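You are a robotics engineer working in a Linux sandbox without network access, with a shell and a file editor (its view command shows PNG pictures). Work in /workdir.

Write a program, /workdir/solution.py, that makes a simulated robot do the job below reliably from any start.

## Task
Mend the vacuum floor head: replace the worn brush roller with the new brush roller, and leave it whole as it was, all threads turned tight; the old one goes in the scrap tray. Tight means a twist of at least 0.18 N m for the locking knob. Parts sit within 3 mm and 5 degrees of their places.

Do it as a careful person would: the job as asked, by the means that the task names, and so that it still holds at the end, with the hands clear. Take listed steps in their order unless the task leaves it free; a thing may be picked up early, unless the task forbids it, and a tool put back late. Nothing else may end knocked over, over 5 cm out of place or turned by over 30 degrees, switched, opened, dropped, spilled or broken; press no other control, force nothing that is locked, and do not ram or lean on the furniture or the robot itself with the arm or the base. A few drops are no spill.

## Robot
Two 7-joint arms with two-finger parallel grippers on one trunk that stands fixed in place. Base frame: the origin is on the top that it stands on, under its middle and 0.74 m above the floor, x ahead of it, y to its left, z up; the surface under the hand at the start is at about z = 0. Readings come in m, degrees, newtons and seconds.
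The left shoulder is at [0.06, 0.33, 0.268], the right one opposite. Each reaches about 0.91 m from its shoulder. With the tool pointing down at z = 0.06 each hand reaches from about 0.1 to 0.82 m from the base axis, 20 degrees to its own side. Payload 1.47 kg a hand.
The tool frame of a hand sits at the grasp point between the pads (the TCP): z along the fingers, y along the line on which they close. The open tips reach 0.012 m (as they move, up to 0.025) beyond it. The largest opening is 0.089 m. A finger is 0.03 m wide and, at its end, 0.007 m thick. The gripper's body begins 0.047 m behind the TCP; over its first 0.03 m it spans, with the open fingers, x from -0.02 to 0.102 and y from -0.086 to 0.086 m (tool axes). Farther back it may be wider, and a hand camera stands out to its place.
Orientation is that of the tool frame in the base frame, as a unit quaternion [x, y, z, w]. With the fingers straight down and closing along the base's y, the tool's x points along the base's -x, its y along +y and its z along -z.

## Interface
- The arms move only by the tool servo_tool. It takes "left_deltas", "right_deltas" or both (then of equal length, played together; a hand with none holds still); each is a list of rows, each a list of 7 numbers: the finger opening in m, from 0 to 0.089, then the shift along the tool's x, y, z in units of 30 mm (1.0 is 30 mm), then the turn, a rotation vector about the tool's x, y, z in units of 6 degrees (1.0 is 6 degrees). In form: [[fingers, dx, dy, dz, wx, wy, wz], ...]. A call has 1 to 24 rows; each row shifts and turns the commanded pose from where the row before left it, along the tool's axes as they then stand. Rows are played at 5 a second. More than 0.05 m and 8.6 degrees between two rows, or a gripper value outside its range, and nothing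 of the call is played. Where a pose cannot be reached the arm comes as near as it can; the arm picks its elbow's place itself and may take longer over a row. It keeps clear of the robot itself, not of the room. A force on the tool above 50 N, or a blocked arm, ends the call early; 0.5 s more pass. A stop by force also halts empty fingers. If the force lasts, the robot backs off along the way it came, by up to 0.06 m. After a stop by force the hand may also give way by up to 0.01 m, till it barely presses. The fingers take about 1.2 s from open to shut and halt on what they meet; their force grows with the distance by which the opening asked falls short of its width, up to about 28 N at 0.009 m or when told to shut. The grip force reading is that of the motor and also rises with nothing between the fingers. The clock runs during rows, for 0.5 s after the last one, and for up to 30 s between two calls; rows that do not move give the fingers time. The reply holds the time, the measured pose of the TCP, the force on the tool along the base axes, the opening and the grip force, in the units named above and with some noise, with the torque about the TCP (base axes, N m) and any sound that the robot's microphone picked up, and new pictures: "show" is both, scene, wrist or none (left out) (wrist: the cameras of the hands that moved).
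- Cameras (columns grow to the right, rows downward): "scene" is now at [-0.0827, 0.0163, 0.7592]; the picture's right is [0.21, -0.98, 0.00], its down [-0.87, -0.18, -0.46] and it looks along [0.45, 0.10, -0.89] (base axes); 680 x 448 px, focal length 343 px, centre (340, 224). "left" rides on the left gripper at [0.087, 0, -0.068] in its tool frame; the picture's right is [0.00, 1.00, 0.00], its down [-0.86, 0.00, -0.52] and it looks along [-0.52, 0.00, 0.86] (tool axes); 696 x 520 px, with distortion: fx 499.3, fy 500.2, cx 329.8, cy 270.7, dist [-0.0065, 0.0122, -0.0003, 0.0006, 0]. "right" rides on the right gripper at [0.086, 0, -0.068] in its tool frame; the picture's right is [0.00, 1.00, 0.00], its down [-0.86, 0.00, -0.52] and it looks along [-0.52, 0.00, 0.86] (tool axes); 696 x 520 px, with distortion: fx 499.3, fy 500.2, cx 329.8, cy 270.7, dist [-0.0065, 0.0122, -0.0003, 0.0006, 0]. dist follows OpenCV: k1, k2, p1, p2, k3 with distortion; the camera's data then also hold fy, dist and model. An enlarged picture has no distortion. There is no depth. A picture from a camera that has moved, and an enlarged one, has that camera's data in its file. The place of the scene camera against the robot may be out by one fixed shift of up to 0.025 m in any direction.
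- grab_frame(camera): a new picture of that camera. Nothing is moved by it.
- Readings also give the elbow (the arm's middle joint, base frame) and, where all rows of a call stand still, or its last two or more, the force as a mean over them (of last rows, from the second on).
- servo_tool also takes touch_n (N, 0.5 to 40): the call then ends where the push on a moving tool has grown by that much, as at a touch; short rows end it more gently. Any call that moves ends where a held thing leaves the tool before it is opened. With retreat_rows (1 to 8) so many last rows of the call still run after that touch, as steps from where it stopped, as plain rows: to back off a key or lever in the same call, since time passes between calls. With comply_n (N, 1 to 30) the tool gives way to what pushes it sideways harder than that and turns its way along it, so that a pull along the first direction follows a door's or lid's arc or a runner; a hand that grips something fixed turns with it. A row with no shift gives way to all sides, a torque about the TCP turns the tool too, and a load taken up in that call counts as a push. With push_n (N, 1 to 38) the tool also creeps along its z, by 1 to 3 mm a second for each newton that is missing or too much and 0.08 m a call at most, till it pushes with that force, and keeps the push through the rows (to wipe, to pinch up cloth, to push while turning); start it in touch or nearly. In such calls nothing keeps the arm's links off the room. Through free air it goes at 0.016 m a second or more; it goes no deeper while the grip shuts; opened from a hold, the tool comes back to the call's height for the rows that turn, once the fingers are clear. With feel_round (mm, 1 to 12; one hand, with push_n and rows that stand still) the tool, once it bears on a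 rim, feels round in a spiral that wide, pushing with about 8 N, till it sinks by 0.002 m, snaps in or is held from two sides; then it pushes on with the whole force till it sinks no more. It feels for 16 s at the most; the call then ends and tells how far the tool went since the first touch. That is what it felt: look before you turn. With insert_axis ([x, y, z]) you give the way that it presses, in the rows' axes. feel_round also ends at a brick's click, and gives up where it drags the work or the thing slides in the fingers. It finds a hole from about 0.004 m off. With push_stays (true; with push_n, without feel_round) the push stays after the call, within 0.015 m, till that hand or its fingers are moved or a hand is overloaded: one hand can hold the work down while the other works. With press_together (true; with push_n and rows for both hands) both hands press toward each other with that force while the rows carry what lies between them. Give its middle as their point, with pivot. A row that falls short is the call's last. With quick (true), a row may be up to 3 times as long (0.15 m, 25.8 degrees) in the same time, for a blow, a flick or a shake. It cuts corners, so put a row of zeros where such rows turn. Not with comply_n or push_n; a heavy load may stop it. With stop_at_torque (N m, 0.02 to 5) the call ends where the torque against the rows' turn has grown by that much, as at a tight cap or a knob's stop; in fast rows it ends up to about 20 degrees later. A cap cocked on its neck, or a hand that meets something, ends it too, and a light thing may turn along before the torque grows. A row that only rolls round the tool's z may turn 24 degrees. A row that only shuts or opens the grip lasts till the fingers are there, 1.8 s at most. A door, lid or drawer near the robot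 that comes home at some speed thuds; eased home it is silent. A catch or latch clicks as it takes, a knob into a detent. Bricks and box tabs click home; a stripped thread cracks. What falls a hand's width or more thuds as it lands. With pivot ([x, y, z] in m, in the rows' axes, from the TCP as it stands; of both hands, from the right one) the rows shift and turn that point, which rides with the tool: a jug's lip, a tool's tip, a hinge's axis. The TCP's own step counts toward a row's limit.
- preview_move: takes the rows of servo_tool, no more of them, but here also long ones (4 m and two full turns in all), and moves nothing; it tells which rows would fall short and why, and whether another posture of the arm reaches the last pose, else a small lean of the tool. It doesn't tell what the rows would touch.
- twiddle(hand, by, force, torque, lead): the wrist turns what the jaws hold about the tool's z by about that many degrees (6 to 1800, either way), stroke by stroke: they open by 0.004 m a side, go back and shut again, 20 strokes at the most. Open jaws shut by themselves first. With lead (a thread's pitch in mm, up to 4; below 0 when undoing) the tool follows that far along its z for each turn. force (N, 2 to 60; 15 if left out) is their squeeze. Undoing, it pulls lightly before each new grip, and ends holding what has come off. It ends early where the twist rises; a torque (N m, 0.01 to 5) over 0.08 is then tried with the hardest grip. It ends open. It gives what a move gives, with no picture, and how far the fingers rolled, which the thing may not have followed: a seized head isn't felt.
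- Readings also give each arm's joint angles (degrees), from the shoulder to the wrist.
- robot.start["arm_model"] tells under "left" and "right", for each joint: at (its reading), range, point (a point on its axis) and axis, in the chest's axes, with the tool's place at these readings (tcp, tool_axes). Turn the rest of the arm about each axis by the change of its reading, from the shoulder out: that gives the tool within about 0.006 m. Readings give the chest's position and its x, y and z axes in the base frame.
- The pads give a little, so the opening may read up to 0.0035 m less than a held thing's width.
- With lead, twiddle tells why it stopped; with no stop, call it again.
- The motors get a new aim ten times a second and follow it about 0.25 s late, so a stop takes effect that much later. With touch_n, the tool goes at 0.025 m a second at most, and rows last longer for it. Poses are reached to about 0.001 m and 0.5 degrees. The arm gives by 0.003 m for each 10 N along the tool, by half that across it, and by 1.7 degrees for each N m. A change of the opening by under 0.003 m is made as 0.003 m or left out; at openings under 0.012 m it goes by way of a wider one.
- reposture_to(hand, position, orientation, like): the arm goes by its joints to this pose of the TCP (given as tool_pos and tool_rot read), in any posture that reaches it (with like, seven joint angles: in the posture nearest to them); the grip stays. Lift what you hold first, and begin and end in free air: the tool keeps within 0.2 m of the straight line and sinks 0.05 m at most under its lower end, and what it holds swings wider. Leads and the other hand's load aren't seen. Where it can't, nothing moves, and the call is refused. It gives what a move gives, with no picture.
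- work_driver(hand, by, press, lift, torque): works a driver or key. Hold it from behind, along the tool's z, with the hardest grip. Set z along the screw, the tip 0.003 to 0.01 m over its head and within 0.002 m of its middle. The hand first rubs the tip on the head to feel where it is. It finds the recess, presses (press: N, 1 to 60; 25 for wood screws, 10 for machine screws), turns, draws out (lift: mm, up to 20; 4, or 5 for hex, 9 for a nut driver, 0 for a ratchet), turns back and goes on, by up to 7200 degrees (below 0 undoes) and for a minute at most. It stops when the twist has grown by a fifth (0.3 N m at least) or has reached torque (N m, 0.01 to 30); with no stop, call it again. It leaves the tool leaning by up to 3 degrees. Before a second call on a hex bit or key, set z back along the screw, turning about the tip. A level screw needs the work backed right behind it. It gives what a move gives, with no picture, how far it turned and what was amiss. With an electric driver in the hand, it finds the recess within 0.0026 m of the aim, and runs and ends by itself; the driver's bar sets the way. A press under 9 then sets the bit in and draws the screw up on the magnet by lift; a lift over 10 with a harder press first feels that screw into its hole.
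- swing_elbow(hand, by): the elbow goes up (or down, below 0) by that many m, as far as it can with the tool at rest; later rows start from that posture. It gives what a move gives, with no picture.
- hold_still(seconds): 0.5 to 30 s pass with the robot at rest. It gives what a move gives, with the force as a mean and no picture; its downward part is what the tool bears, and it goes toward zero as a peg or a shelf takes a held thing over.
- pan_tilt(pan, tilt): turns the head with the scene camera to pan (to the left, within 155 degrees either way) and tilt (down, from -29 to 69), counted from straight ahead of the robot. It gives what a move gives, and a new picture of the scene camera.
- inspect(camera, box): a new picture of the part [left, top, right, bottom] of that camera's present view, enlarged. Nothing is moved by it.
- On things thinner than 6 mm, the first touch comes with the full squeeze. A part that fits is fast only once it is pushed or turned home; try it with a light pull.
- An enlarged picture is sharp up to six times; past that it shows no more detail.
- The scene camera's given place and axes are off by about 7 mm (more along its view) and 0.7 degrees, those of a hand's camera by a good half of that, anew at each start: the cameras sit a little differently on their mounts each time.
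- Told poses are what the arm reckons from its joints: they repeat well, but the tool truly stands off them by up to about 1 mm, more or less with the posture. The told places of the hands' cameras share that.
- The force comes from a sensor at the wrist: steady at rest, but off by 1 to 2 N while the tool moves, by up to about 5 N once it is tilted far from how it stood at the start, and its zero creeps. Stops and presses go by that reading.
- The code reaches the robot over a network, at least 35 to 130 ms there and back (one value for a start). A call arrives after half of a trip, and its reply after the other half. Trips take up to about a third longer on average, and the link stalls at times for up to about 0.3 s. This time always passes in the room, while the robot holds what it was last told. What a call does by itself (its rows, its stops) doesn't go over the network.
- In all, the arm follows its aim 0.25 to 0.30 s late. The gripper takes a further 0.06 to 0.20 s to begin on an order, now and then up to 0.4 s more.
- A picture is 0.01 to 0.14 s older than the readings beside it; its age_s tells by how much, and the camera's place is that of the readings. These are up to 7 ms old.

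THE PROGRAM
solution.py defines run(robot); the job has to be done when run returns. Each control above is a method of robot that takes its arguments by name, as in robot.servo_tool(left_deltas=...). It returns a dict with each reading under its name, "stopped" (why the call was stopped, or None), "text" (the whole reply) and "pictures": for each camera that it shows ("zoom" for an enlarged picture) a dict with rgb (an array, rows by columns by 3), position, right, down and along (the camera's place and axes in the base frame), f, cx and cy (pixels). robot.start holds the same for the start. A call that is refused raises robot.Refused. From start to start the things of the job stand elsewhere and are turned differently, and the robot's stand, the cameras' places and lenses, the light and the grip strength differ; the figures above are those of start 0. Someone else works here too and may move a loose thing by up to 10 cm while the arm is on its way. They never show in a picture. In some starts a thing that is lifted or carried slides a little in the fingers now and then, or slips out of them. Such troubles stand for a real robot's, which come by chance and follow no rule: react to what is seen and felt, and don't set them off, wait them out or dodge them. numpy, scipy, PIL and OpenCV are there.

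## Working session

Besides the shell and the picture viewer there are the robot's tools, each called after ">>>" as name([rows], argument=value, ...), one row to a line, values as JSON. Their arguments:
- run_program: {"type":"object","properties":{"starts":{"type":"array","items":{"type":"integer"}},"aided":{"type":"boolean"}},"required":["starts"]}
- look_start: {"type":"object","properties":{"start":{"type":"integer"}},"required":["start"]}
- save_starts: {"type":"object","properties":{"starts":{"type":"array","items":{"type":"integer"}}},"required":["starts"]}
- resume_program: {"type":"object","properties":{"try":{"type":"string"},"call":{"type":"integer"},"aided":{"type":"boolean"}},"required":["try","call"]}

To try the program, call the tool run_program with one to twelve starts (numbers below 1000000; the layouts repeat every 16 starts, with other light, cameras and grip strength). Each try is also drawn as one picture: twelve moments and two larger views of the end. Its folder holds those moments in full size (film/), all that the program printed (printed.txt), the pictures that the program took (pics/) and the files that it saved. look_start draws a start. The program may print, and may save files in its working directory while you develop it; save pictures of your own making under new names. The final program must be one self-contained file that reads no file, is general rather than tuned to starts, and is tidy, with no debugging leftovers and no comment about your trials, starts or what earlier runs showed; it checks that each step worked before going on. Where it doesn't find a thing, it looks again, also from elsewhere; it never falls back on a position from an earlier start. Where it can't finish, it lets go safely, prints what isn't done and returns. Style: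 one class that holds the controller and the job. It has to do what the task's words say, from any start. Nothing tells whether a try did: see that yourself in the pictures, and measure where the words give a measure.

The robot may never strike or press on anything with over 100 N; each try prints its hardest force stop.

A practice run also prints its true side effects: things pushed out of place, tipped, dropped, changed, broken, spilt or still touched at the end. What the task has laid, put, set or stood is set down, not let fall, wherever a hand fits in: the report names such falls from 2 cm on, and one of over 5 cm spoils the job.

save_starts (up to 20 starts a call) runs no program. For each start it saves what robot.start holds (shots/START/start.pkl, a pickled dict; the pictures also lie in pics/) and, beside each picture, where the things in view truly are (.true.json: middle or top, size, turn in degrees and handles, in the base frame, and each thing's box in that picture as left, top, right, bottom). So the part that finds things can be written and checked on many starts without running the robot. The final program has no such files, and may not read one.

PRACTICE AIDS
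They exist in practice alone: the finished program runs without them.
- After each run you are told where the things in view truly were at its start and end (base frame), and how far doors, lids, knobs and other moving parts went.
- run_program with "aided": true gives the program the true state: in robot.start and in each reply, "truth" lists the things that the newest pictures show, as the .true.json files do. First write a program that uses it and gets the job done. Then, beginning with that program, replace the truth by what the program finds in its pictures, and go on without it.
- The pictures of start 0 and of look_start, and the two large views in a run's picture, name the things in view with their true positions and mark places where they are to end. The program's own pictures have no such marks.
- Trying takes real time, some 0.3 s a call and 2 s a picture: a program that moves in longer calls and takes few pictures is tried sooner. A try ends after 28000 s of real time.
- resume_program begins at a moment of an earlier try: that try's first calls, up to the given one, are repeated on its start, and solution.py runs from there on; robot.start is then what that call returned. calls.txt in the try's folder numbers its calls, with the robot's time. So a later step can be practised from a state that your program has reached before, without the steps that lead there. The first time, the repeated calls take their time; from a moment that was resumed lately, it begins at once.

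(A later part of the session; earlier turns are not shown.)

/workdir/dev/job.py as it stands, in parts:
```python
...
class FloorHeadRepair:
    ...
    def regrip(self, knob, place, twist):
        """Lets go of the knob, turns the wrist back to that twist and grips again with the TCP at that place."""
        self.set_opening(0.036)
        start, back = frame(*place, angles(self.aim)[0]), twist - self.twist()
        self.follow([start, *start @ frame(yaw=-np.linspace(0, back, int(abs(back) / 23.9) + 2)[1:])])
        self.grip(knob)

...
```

View /tmp/a.png

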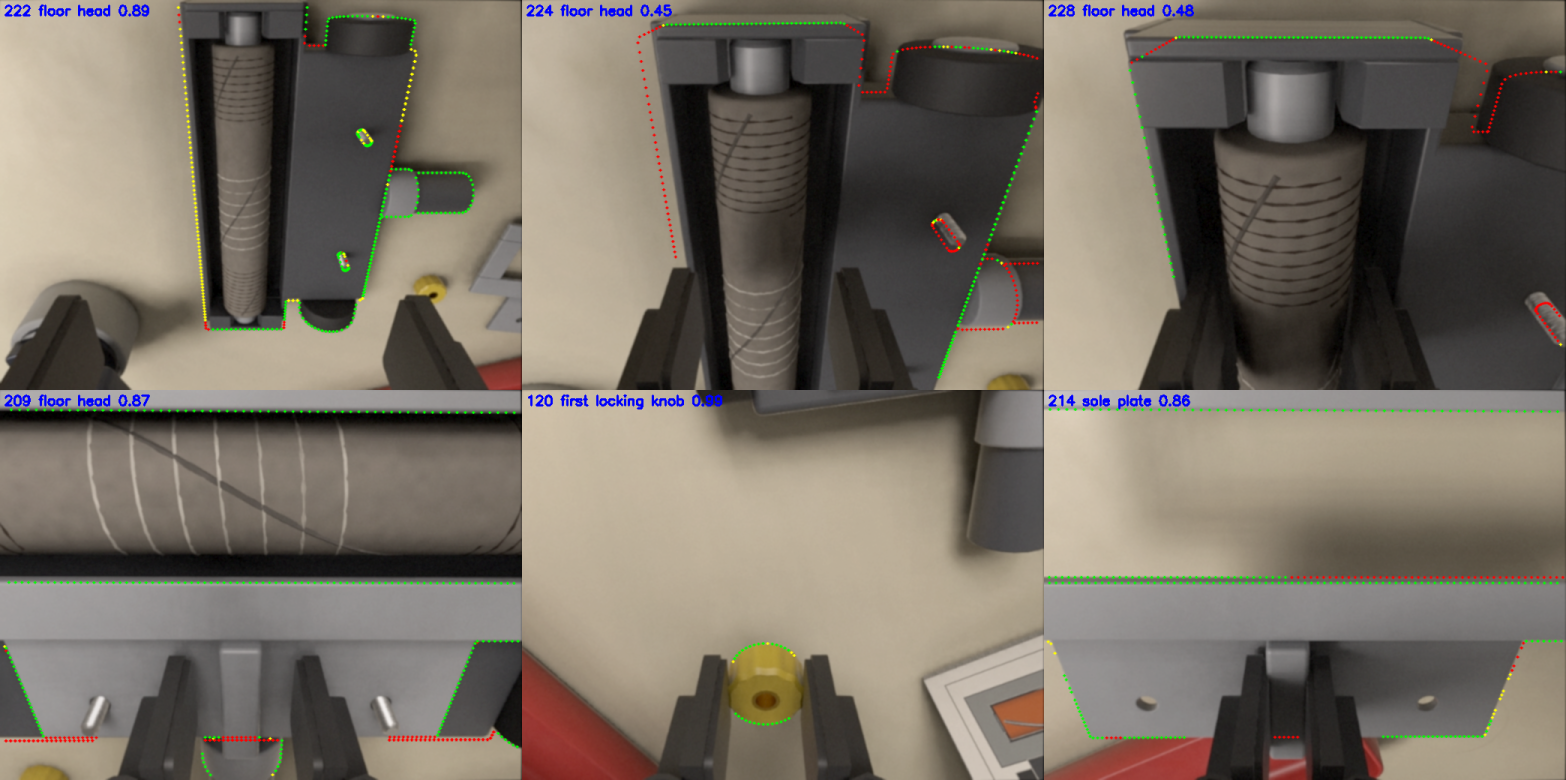

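```bash
cd /workdir && ls runs/008_start0/pics | grep -v json | tr '\n' ' '; python3 - <<'EOF'
import cv2,numpy as np
ims=[np.uint8(255*(cv2.imread(f'/workdir/runs/008_start0/pics/{n}_right.png')/255)**0.5) for n in (181,182,183,184,186,169)]
cv2.imwrite('/tmp/a.png',cv2.resize(np.vstack([np.hstack(ims[:3]),np.hstack(ims[3:])]),None,fx=0.9,fy=0.9,interpolation=cv2.INTER_AREA))
EOF
```

```text
162_right.png 162_scene.png 163_right.png 165_right.png 165_scene.png 167_right.png 168_right.png 169_right.png 170_right.png 171_right.png 174_right.png 174_scene.png 176_right.png 177_right.png 179_right.png 181_right.png 182_right.png 183_right.png 184_right.png 186_right.png 
```

View /tmp/a.png

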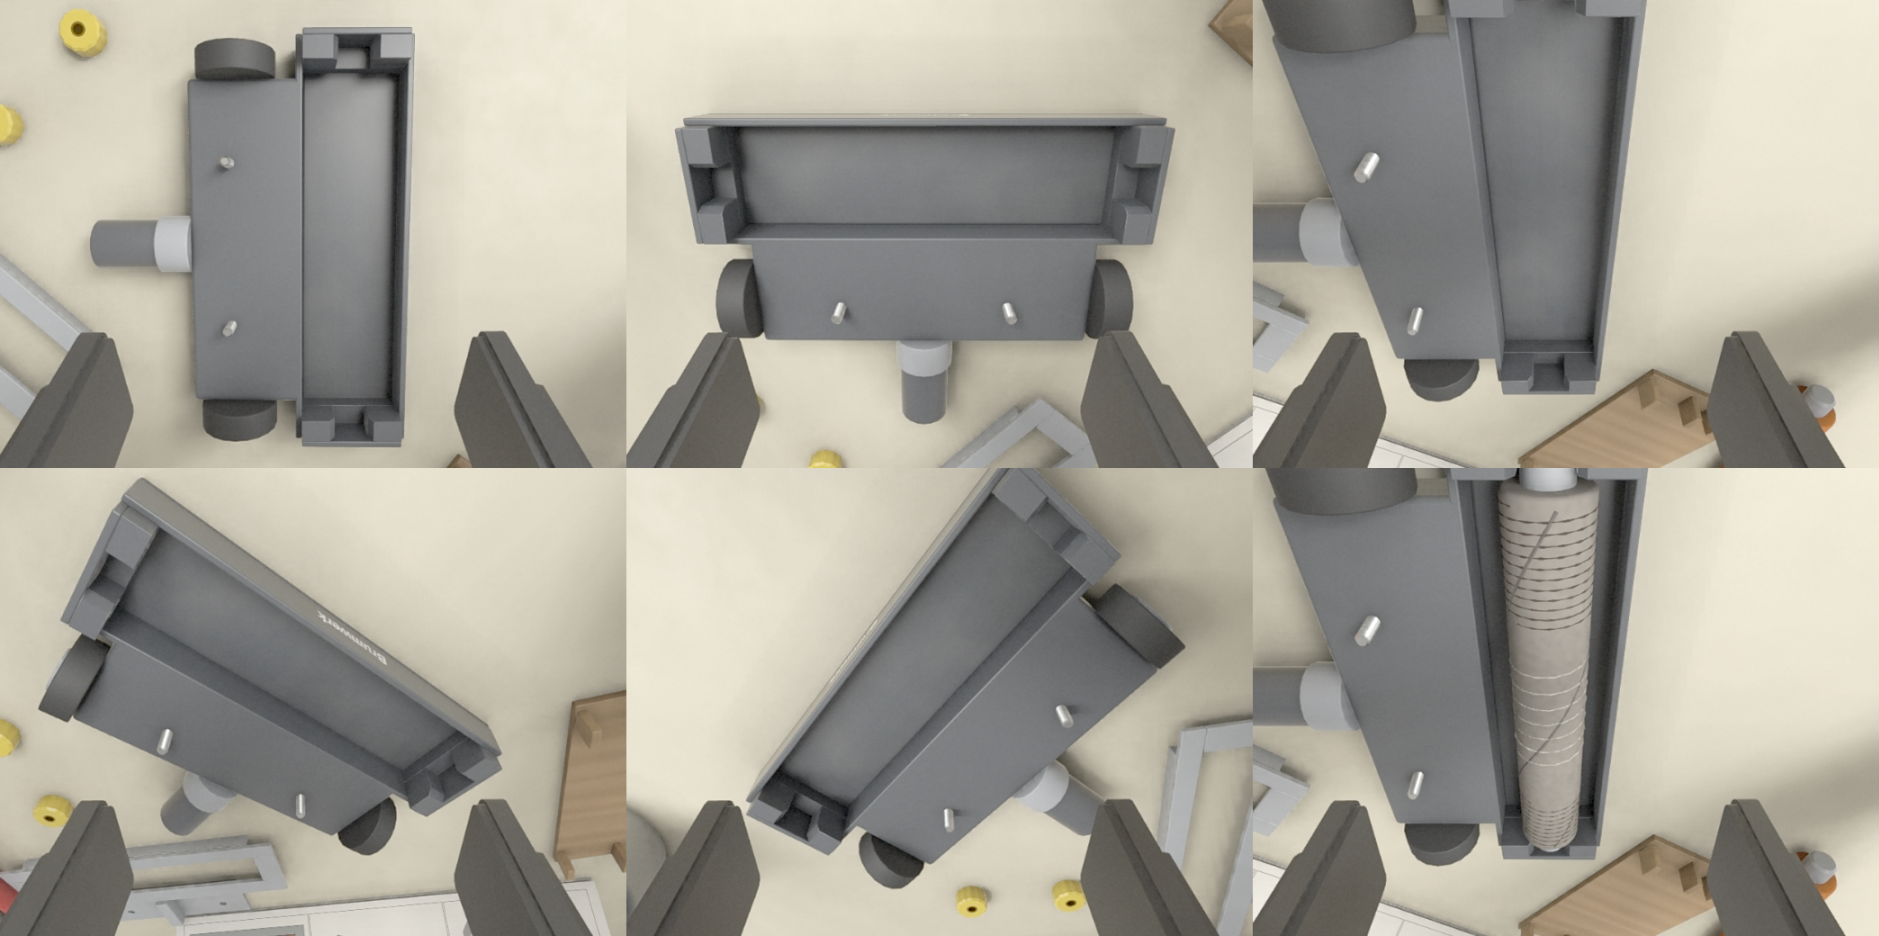

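```bash
cd /workdir
python3 - <<'EOF'
import cv2,numpy as np
ims=[cv2.imread(f'/workdir/runs/020_start{n}/map.png') for n in (0,14)]
for im in ims:
    for x,y in ((.06,.33),(.06,-.33),(0,0)): cv2.circle(im,(int(449-(y+.9)/.004),int(224-(x+.1)/.004)),4,(0,0,255),-1)
cv2.imwrite('/tmp/a.png',cv2.resize(np.hstack(ims),None,fx=1.7,fy=1.7))
EOF
```

```text
(no output)
```

```bash
cd /workdir && wc -l dev/*.py && cat dev/build.sh
```

```text
    56 dev/base.py
    85 dev/bundle.py
    49 dev/dims.py
    15 dev/e1.py
    30 dev/e10.py
    28 dev/e11.py
    22 dev/e2.py
    24 dev/e3.py
    24 dev/e4.py
    20 dev/e5.py
    31 dev/e6.py
    65 dev/e7.py
    23 dev/e8.py
    29 dev/e9.py
   668 dev/job.py
    32 dev/kin.py
    64 dev/log.py
    12 dev/model.py
     9 dev/mont.py
    30 dev/ov.py
   296 dev/sight.py
    36 dev/sum.py
    30 dev/t1.py
    19 dev/t2.py
    11 dev/t3.py
    23 dev/tri.py
   173 dev/vis.py
    28 dev/x1.py
    12 dev/xlib.py
  1944 total
if [ "$1" = final ]; then cat dev/sight.py dev/job.py > solution.py; else cat dev/sight.py dev/job.py dev/log.py $1 > solution.py; fi; python3 -c "import solution"
```

```bash
cd /workdir && cat dev/sight.py
```

```text
"""Replaces the worn brush roller of a vacuum floor head.

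Things are found by fitting models of their shapes to the hand cameras' pictures. Poses are 4 x 4 matrices in the
base frame. A hand's pose has its origin at the TCP, z up along the fingers and x the way its camera looks.
"""
import itertools
from types import SimpleNamespace

import cv2
import numpy as np
from scipy.optimize import least_squares
from scipy.spatial.transform import Rotation


# ---------------------------------------------------------------------------------------------------- geometry

def frame(x=0.0, y=0.0, z=0.0, yaw=0.0, pitch=0.0, roll=0.0):
    """A pose from m and degrees, or a stack of poses where lists of numbers are given."""
    numbers = np.stack(np.broadcast_arrays(x, y, z, yaw, pitch, roll), -1).astype(float)
    pose = np.zeros((*numbers.shape[:-1], 4, 4)) + np.eye(4)
    pose[..., :3, :3] = Rotation.from_euler("ZYX", numbers[..., 3:], degrees=True).as_matrix()
    pose[..., :3, 3] = numbers[..., :3]
    return pose


def apply(pose, points):
    return points @ pose[..., :3, :3].swapaxes(-1, -2) + pose[..., None, :3, 3]


def relative(base, pose):
    return np.linalg.inv(base) @ pose


def raised(pose, by):
    return frame(z=by) @ pose


def angles(pose):
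    """Yaw, pitch and roll in degrees."""
    return Rotation.from_matrix(pose[..., :3, :3]).as_euler("ZYX", degrees=True).T


def apart(a, b):
    """Distance (m) and angle (degrees) between two poses."""
    step = relative(a, b)
    return np.linalg.norm(step[:3, 3]), np.degrees(Rotation.from_matrix(step[:3, :3]).magnitude())


def wrap(angle):
    return (angle + 180) % 360 - 180


def line(start, end, step, turn=8.0):
    """Poses from start (left out) to end, at most step (m) and turn (degrees) apart."""
    distance, angle = apart(start, end)
    shares = np.linspace(0, 1, int(max(distance / step, angle / turn) * 0.999) + 2)[1:, None]
    change = relative(start, end)
    poses = frame(*(shares * change[:3, 3]).T)
    poses[:, :3, :3] = Rotation.from_rotvec(shares * Rotation.from_matrix(change[:3, :3]).as_rotvec()).as_matrix()
    return list(start @ poses)


def patch(low, high):
    """Points that cover a level rectangle."""
    axes = [np.linspace(a, b, int((b - a) / 0.02) + 2) for a, b in zip(low, high)]
    return np.array(list(itertools.product(*axes, [0.0])))


# ------------------------------------------------------------------------------------------------------ shapes
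# A shape is a list of convex solids (colour, corners), the hindmost first. Measures are given in mm.

TABLE, BODY, PLATE, YELLOW, ORANGE, WORN, STEEL, RED, HIDDEN = range(9)
COLOURS = np.float32([[196, 186, 150], [56, 55, 53], [156, 158, 155], [205, 175, 60], [155, 75, 27], [97, 90, 76],
                      [130, 130, 124], [155, 57, 52], [40, 40, 40]])
SIDES = (-1, 1)


def block(colour, x, y, z):
    return colour, np.array(list(itertools.product(x, y, z))) / 1000


def drum(colour, axis, span, centre, radius):
    turn = np.linspace(0, 2 * np.pi, 24, endpoint=False)
    ring = np.c_[np.cos(turn), np.sin(turn)] * radius + centre
    return colour, np.vstack([np.insert(ring, axis, end, axis=1) for end in span]) / 1000


def roller(colour):
    return [*(drum(STEEL, 0, (105 * s, 120 * s), (0, 0), 9) for s in SIDES), drum(colour, 0, (-105, 105), (0, 0), 18)]


def placed(shape, pose):
    return [(colour, apply(pose, corners)) for colour, corners in shape]


# The head and its sole plate have their origin on the table between the studs, with x toward the neck.
SHELL = [block(BODY, (-44, 24.3), (-99, 99), (5, 28)), drum(BODY, 0, (44.4, 84.3), (0, 18.2), 14.7),
         drum(PLATE, 0, (24.3, 44.4), (0, 18.2), 17.5), block(BODY, (-44, 24.3), (-99, 99), (28,)),
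         *(drum(BODY, 1, (100 * s, 115.1 * s), (-3.8, 23.9), 23.7) for s in SIDES),
         block(BODY, (-109, -42), (-124, 124), (1, 37))]
STUDS = [drum(STEEL, 2, (28, 43.3), (0, 50 * s), 2.3) for s in SIDES]
BARS = [((-109.5, -94.6), (-125, 125)), ((-54.8, -35.8), (-125, 125)), *(((-109.5, -35.8), (105.5 * s, 125 * s)) for s in SIDES)]
SOLE = [block(BODY, (-36, 18), (-75, 75), (28, 31.5)), block(PLATE, (-36, 18), (-74.6, 74.6), (31.5,)),
        *(block(colour, x, y, z) for colour, z in ((BODY, (38, 41)), (PLATE, (41,))) for x, y in BARS)]
KNOB = [drum(YELLOW, 2, (0, 14), (0, 0), 12.2)]
TRAY = [block(RED, (-139, 139), (-41.5, 41.5), (0, 30))]


# ------------------------------------------------------------------------------------------------------ vision

MIX = np.float32([[1 / 3, 2, 0], [1 / 3, -2, 2], [1 / 3, 0, -2]])
CELL = 0.004
CORNER = np.array([-0.1, -0.9])
GRID = CORNER + CELL * np.stack(np.meshgrid(np.arange(225), np.arange(450)), -1)


def features(rgb):
    """Log brightness and two log colour ratios: shading changes only the first."""
    return np.log(np.float32(rgb) + 16) @ MIX


SHADES = features(COLOURS)


def tip_reach(gap):
    """How far the finger tips stand beyond the TCP at this opening."""
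    return np.sqrt(0.055 ** 2 - (gap / 2 - 0.009) ** 2) - 0.0295


def make_view(picture, hand_pose, gap, fix):
    """A picture ready for measuring. fix corrects the camera's told place; hidden marks the fingers and the rim."""
    lens = np.array([[picture["f"], 0, picture["cx"]], [0, picture.get("fy", picture["f"]), picture["cy"]], [0, 0, 1]])
    rgb = cv2.undistort(np.asarray(picture["rgb"]), lens, np.array(picture.get("dist", np.zeros(5)), float))
    told = np.eye(4)
    told[:3] = np.column_stack([picture[key] for key in ("right", "down", "along", "position")])
    view = SimpleNamespace(lens=lens, told=told, fix=fix, rgb=cv2.GaussianBlur(np.float32(rgb), (0, 0), 0.8),
                           hidden=np.ones(rgb.shape[:2], np.uint8))
    view.hidden[4:-4, 4:-4] = 0
    tip, half = -1000 * tip_reach(gap), 500 * gap
    for s in SIDES:
        for _, corners in (block(HIDDEN, (-17, 17), (s * (half - 1.5), s * (half + 10)), (tip - 1.5, tip + 60)),
                           block(HIDDEN, (-17, 17), (s * half, s * (half + 17)), (tip + 18, tip + 60)),
                           block(HIDDEN, (-12, 12), (s * half, s * (half + 30)), (tip + 40, tip + 60))):
            cv2.fillConvexPoly(view.hidden, cv2.convexHull(np.int32(project(view, apply(hand_pose, corners)))), 1)
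    return view


def project(view, points, fix=None):
    camera = view.told @ frame(*(view.fix if fix is None else fix))
    rays = (points - camera[:3, 3]) @ camera[:3, :3] @ view.lens.T
    return rays[..., :2] / np.maximum(rays[..., 2:], 0.01)


def sample(image, pixels, mode=cv2.INTER_LINEAR):
    return cv2.remap(image, np.float32(pixels), None, mode, borderMode=cv2.BORDER_REPLICATE)


def paint(shape, to_pixels, size):
    """Draws a shape: gives an image of colour numbers and each solid's outline as numbers of its corners."""
    labels, outlines = np.zeros(size, np.uint8), []
    for colour, corners in shape:
        pixels = np.float32(np.clip(to_pixels(corners), -3000, 3000))
        outlines.append(cv2.convexHull(pixels, returnPoints=False)[:, 0])
        cv2.fillConvexPoly(labels, np.int32(np.round(pixels[outlines[-1]] * 16)), colour, shift=4)
    return labels, outlines


def outline(view, shape, pose, behind, before):
    """The visible outline of a shape: its points, their normals in the picture and the colour step across them."""
    cover = [(HIDDEN, corners) for _, corners in before]
    labels, hulls = paint([*behind, *placed(shape, pose), *cover], lambda p: project(view, p), view.hidden.shape)
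    labels[view.hidden > 0] = HIDDEN
    a, b, colour = map(np.concatenate, zip(*((corners[hull], corners[np.roll(hull, -1)], np.full(len(hull), colour))
                                             for (colour, corners), hull in zip(shape, hulls[len(behind):]))))
    along = project(view, apply(pose, b)) - project(view, apply(pose, a))
    length = np.linalg.norm(along, axis=1) + 1e-9
    count = np.clip(np.round(length / 6), 1, 150).astype(int)
    edge = np.repeat(np.arange(len(a)), count)
    share = (np.arange(len(edge)) - np.repeat(np.cumsum(count) - count, count) + 0.5) / count[edge]
    points = a[edge] + (b - a)[edge] * share[:, None]
    normals = (along[:, ::-1] * (1, -1) / length[:, None])[edge]
    across = project(view, apply(pose, points)) + normals * np.array([-2, 2, 4])[:, None, None]
    inner, outer, farther = sample(labels, across, cv2.INTER_NEAREST)
    step = SHADES[inner] - SHADES[outer]
    keep = (inner == colour[edge]) & (outer == farther) & (outer != HIDDEN) & (np.linalg.norm(step, axis=1) > 0.3)
    return points[keep], normals[keep], step[keep]


def find_edges(view, shape, pose, behind, before, reach):
    """Pairs the outline's points with picture edges of the right colours within reach (pixels).
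    Gives the points, their normals, the edges' pixels and which of them were found."""
    points, normals, step = outline(view, shape, pose, behind, before)
    if not len(points):
        return points, normals, normals, np.zeros(0, bool)
    pixels = project(view, apply(pose, points))
    step[np.linalg.norm(step[:, 1:], axis=1) > 1.2 * abs(step[:, 0]), 0] = 0
    offsets = np.arange(-reach - 2, reach + 3)
    across = pixels[:, None] + normals[:, None] * offsets[:, None]
    seen = sum(sample(view.rgb, across + normals[:, None, ::-1] * (t, -t)) for t in (-2, 0, 2)) / 3 + 16
    profile = np.einsum("nsc,nc->ns", seen / seen.mean(1, keepdims=True) @ MIX, step / (step ** 2).sum(1)[:, None])
    slope = profile[:, :-2] - profile[:, 2:]
    peak = (slope[:, 1:-1] >= slope[:, :-2]) & (slope[:, 1:-1] > slope[:, 2:])
    merit = peak * np.minimum(slope[:, 1:-1], 0.6) * (1 - 0.5 * (offsets[2:-2] / reach) ** 2)
    best = merit.argmax(1)
    low, top, high = (slope[np.arange(len(best)), best + i] for i in range(3))
    shift = offsets[2:-2][best] + np.clip((high - low) / (4 * top - 2 * low - 2 * high + 1e-9), -0.5, 0.5)
    return points, normals, pixels + normals * shift[:, None], merit.max(1) > 0.08


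def fit(views, shape, start, slack, behind=(), before=(), reaches=(14, 7, 4), calibrate=False):
    """Moves a shape onto the edges in the views; slack tells how free it is along and about its own axes.
    With calibrate the camera's fix is fitted too. Gives the pose and the match: the share of the outline that
    lies on edges, taken along whichever of the shape's level axes is borne out less."""
    scale = np.r_[slack, np.array([0.005, 0.005, 0.008, 0.6, 0.6, 0.6]) * calibrate]
    state, free = np.r_[np.zeros(6), views[0].fix], scale > 0

    def errors(numbers):
        pose, fix = start @ frame(*numbers[:6]), numbers[6:] if calibrate else None
        return np.concatenate([((project(view, apply(pose, points), fix) - pixels) * normals).sum(1)
                               for view, (points, normals, pixels, _) in zip(views, edges)])

    def misfit(x):
        state[free] = x * scale[free]
        return np.r_[errors(state)[found], 0.5 * x]

    for reach in reaches:
        edges = [find_edges(view, shape, start @ frame(*state[:6]), behind, before, reach) for view in views]
        found = np.concatenate([edge[3] for edge in edges])
        if found.sum() < 12:
            return start, 0.0
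        misfit(least_squares(misfit, state[free] / scale[free], loss="cauchy", f_scale=reach / 4, max_nfev=15).x)
        if calibrate:
            views[0].fix[:] = state[6:]
    left = errors(state)
    weights = [(errors(state + 0.001 * np.eye(12)[axis]) - left) ** 2 for axis in (0, 1)]
    return start @ frame(*state[:6]), min(w[found & (abs(left) < 2.5)].sum() / (w.sum() + 1) for w in weights)


def split_table(view):
    """Which pixels show bare table (the large, smooth, beige regions), and each pixel's colour against the table's."""
    colours = features(cv2.GaussianBlur(view.rgb, (0, 0), 1.3))
    change = np.linalg.norm(np.dstack(np.gradient(colours * np.float32([1, 0.6, 0.6]), axis=(0, 1))), axis=2)
    smooth = np.uint8((change < 0.006 + 2 * np.median(change)) & (view.hidden == 0))
    count, regions, stats, _ = cv2.connectedComponentsWithStats(cv2.erode(smooth, np.ones((5, 5))), connectivity=4)
    area = stats[:, cv2.CC_STAT_AREA] * (np.arange(count) > 0)
    mean = np.stack([np.bincount(regions.ravel(), colours[..., c].ravel()) for c in range(3)], 1) / stats[:, -1:]
    main = np.argmax(area * np.clip(mean[:, 2], 0.01, 0.6) * (mean[:, 1] < 0.5))
    alike = (area > 8000) & (abs(mean - mean[main]) < (0.9, 0.15, 0.15)).all(1)
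    table = alike[regions] & (abs(colours - mean[main])[..., 1:] < 0.3).all(2)
    sums = cv2.blur(cv2.blur(np.dstack([colours, np.ones_like(change)]) * table[..., None], (101, 101)), (101, 101))
    local = (sums[..., :3] + 0.01 * mean[main]) / (sums[..., 3:] + 0.01)
    return cv2.dilate(np.uint8(table), np.ones((7, 7))), np.float32(colours - local)


def from_above(view, image, height):
    """An image of the view laid on the grid at that height, and which cells the view shows."""
    pixels = project(view, np.insert(GRID, 2, height, axis=2))
    return sample(image, pixels), sample(view.hidden, pixels, cv2.INTER_NEAREST) == 0


def read_map(cells, points):
    column, row = np.moveaxis(np.int32(np.clip((points[..., :2] - CORNER) / CELL + 0.5, 0, (224, 449))), -1, 0)
    return cells[row, column]


def distance_map(free):
    return cv2.distanceTransform(np.uint8(free), cv2.DIST_L2, 5) * CELL


def candidates(views, shape, height, allowed):
    """Level poses at which the colours in the views look most like the shape, with its origin at that height."""
    corners = np.vstack([corners for _, corners in shape])
    colours = sorted({colour for colour, _ in shape} - {STEEL})
    usual = SHADES[colours] - SHADES[TABLE]
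    likeness, seen = np.zeros((*GRID.shape[:2], len(colours)), np.float32), 0
    for view in views:
        table, contrast = split_table(view)
        top, shown = from_above(view, np.dstack([contrast, table]), height + 0.8 * corners[:, 2].max())
        spreads = np.array([0.35, 0.15, 0.15]) + 0.25 * abs(usual) * (0, 1, 1)
        like = np.exp(-0.5 * (((top[..., None, :3] - usual) / spreads) ** 2).sum(-1))
        likeness += like * (1 - top[..., 3:]) * shown[..., None]
        seen = seen + shown
    likeness /= np.maximum(seen, 1)[..., None]
    size = int(np.linalg.norm(corners[:, :2], axis=1).max() / CELL) + 5
    yaws, scores = np.arange(0, 360 if size > 10 else 1, 6), []
    for yaw in yaws:
        labels, _ = paint(placed(shape, frame(yaw=yaw)), lambda p: p[:, :2] / CELL + size, (2 * size + 1,) * 2)
        ring = (cv2.dilate(labels, np.ones((7, 7))) > 0) & (cv2.dilate(labels, np.ones((3, 3))) == 0)
        scores.append(sum(cv2.filter2D(likeness[..., i], -1, np.float32(
            (labels == colour) / (labels == colour).sum() - 0.7 * ring / ring.sum())) for i, colour in enumerate(colours)))
    score, best = np.max(scores, 0) * allowed / len(colours), np.argmax(scores, 0)
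    for _ in range(3):
        cell = np.unravel_index(score.argmax(), score.shape)
        if score[cell] > 0.08:
            yield frame(*GRID[cell], height, yaws[best[cell]])
        score[np.linalg.norm(GRID - GRID[cell], axis=2) < 0.03] = 0
```

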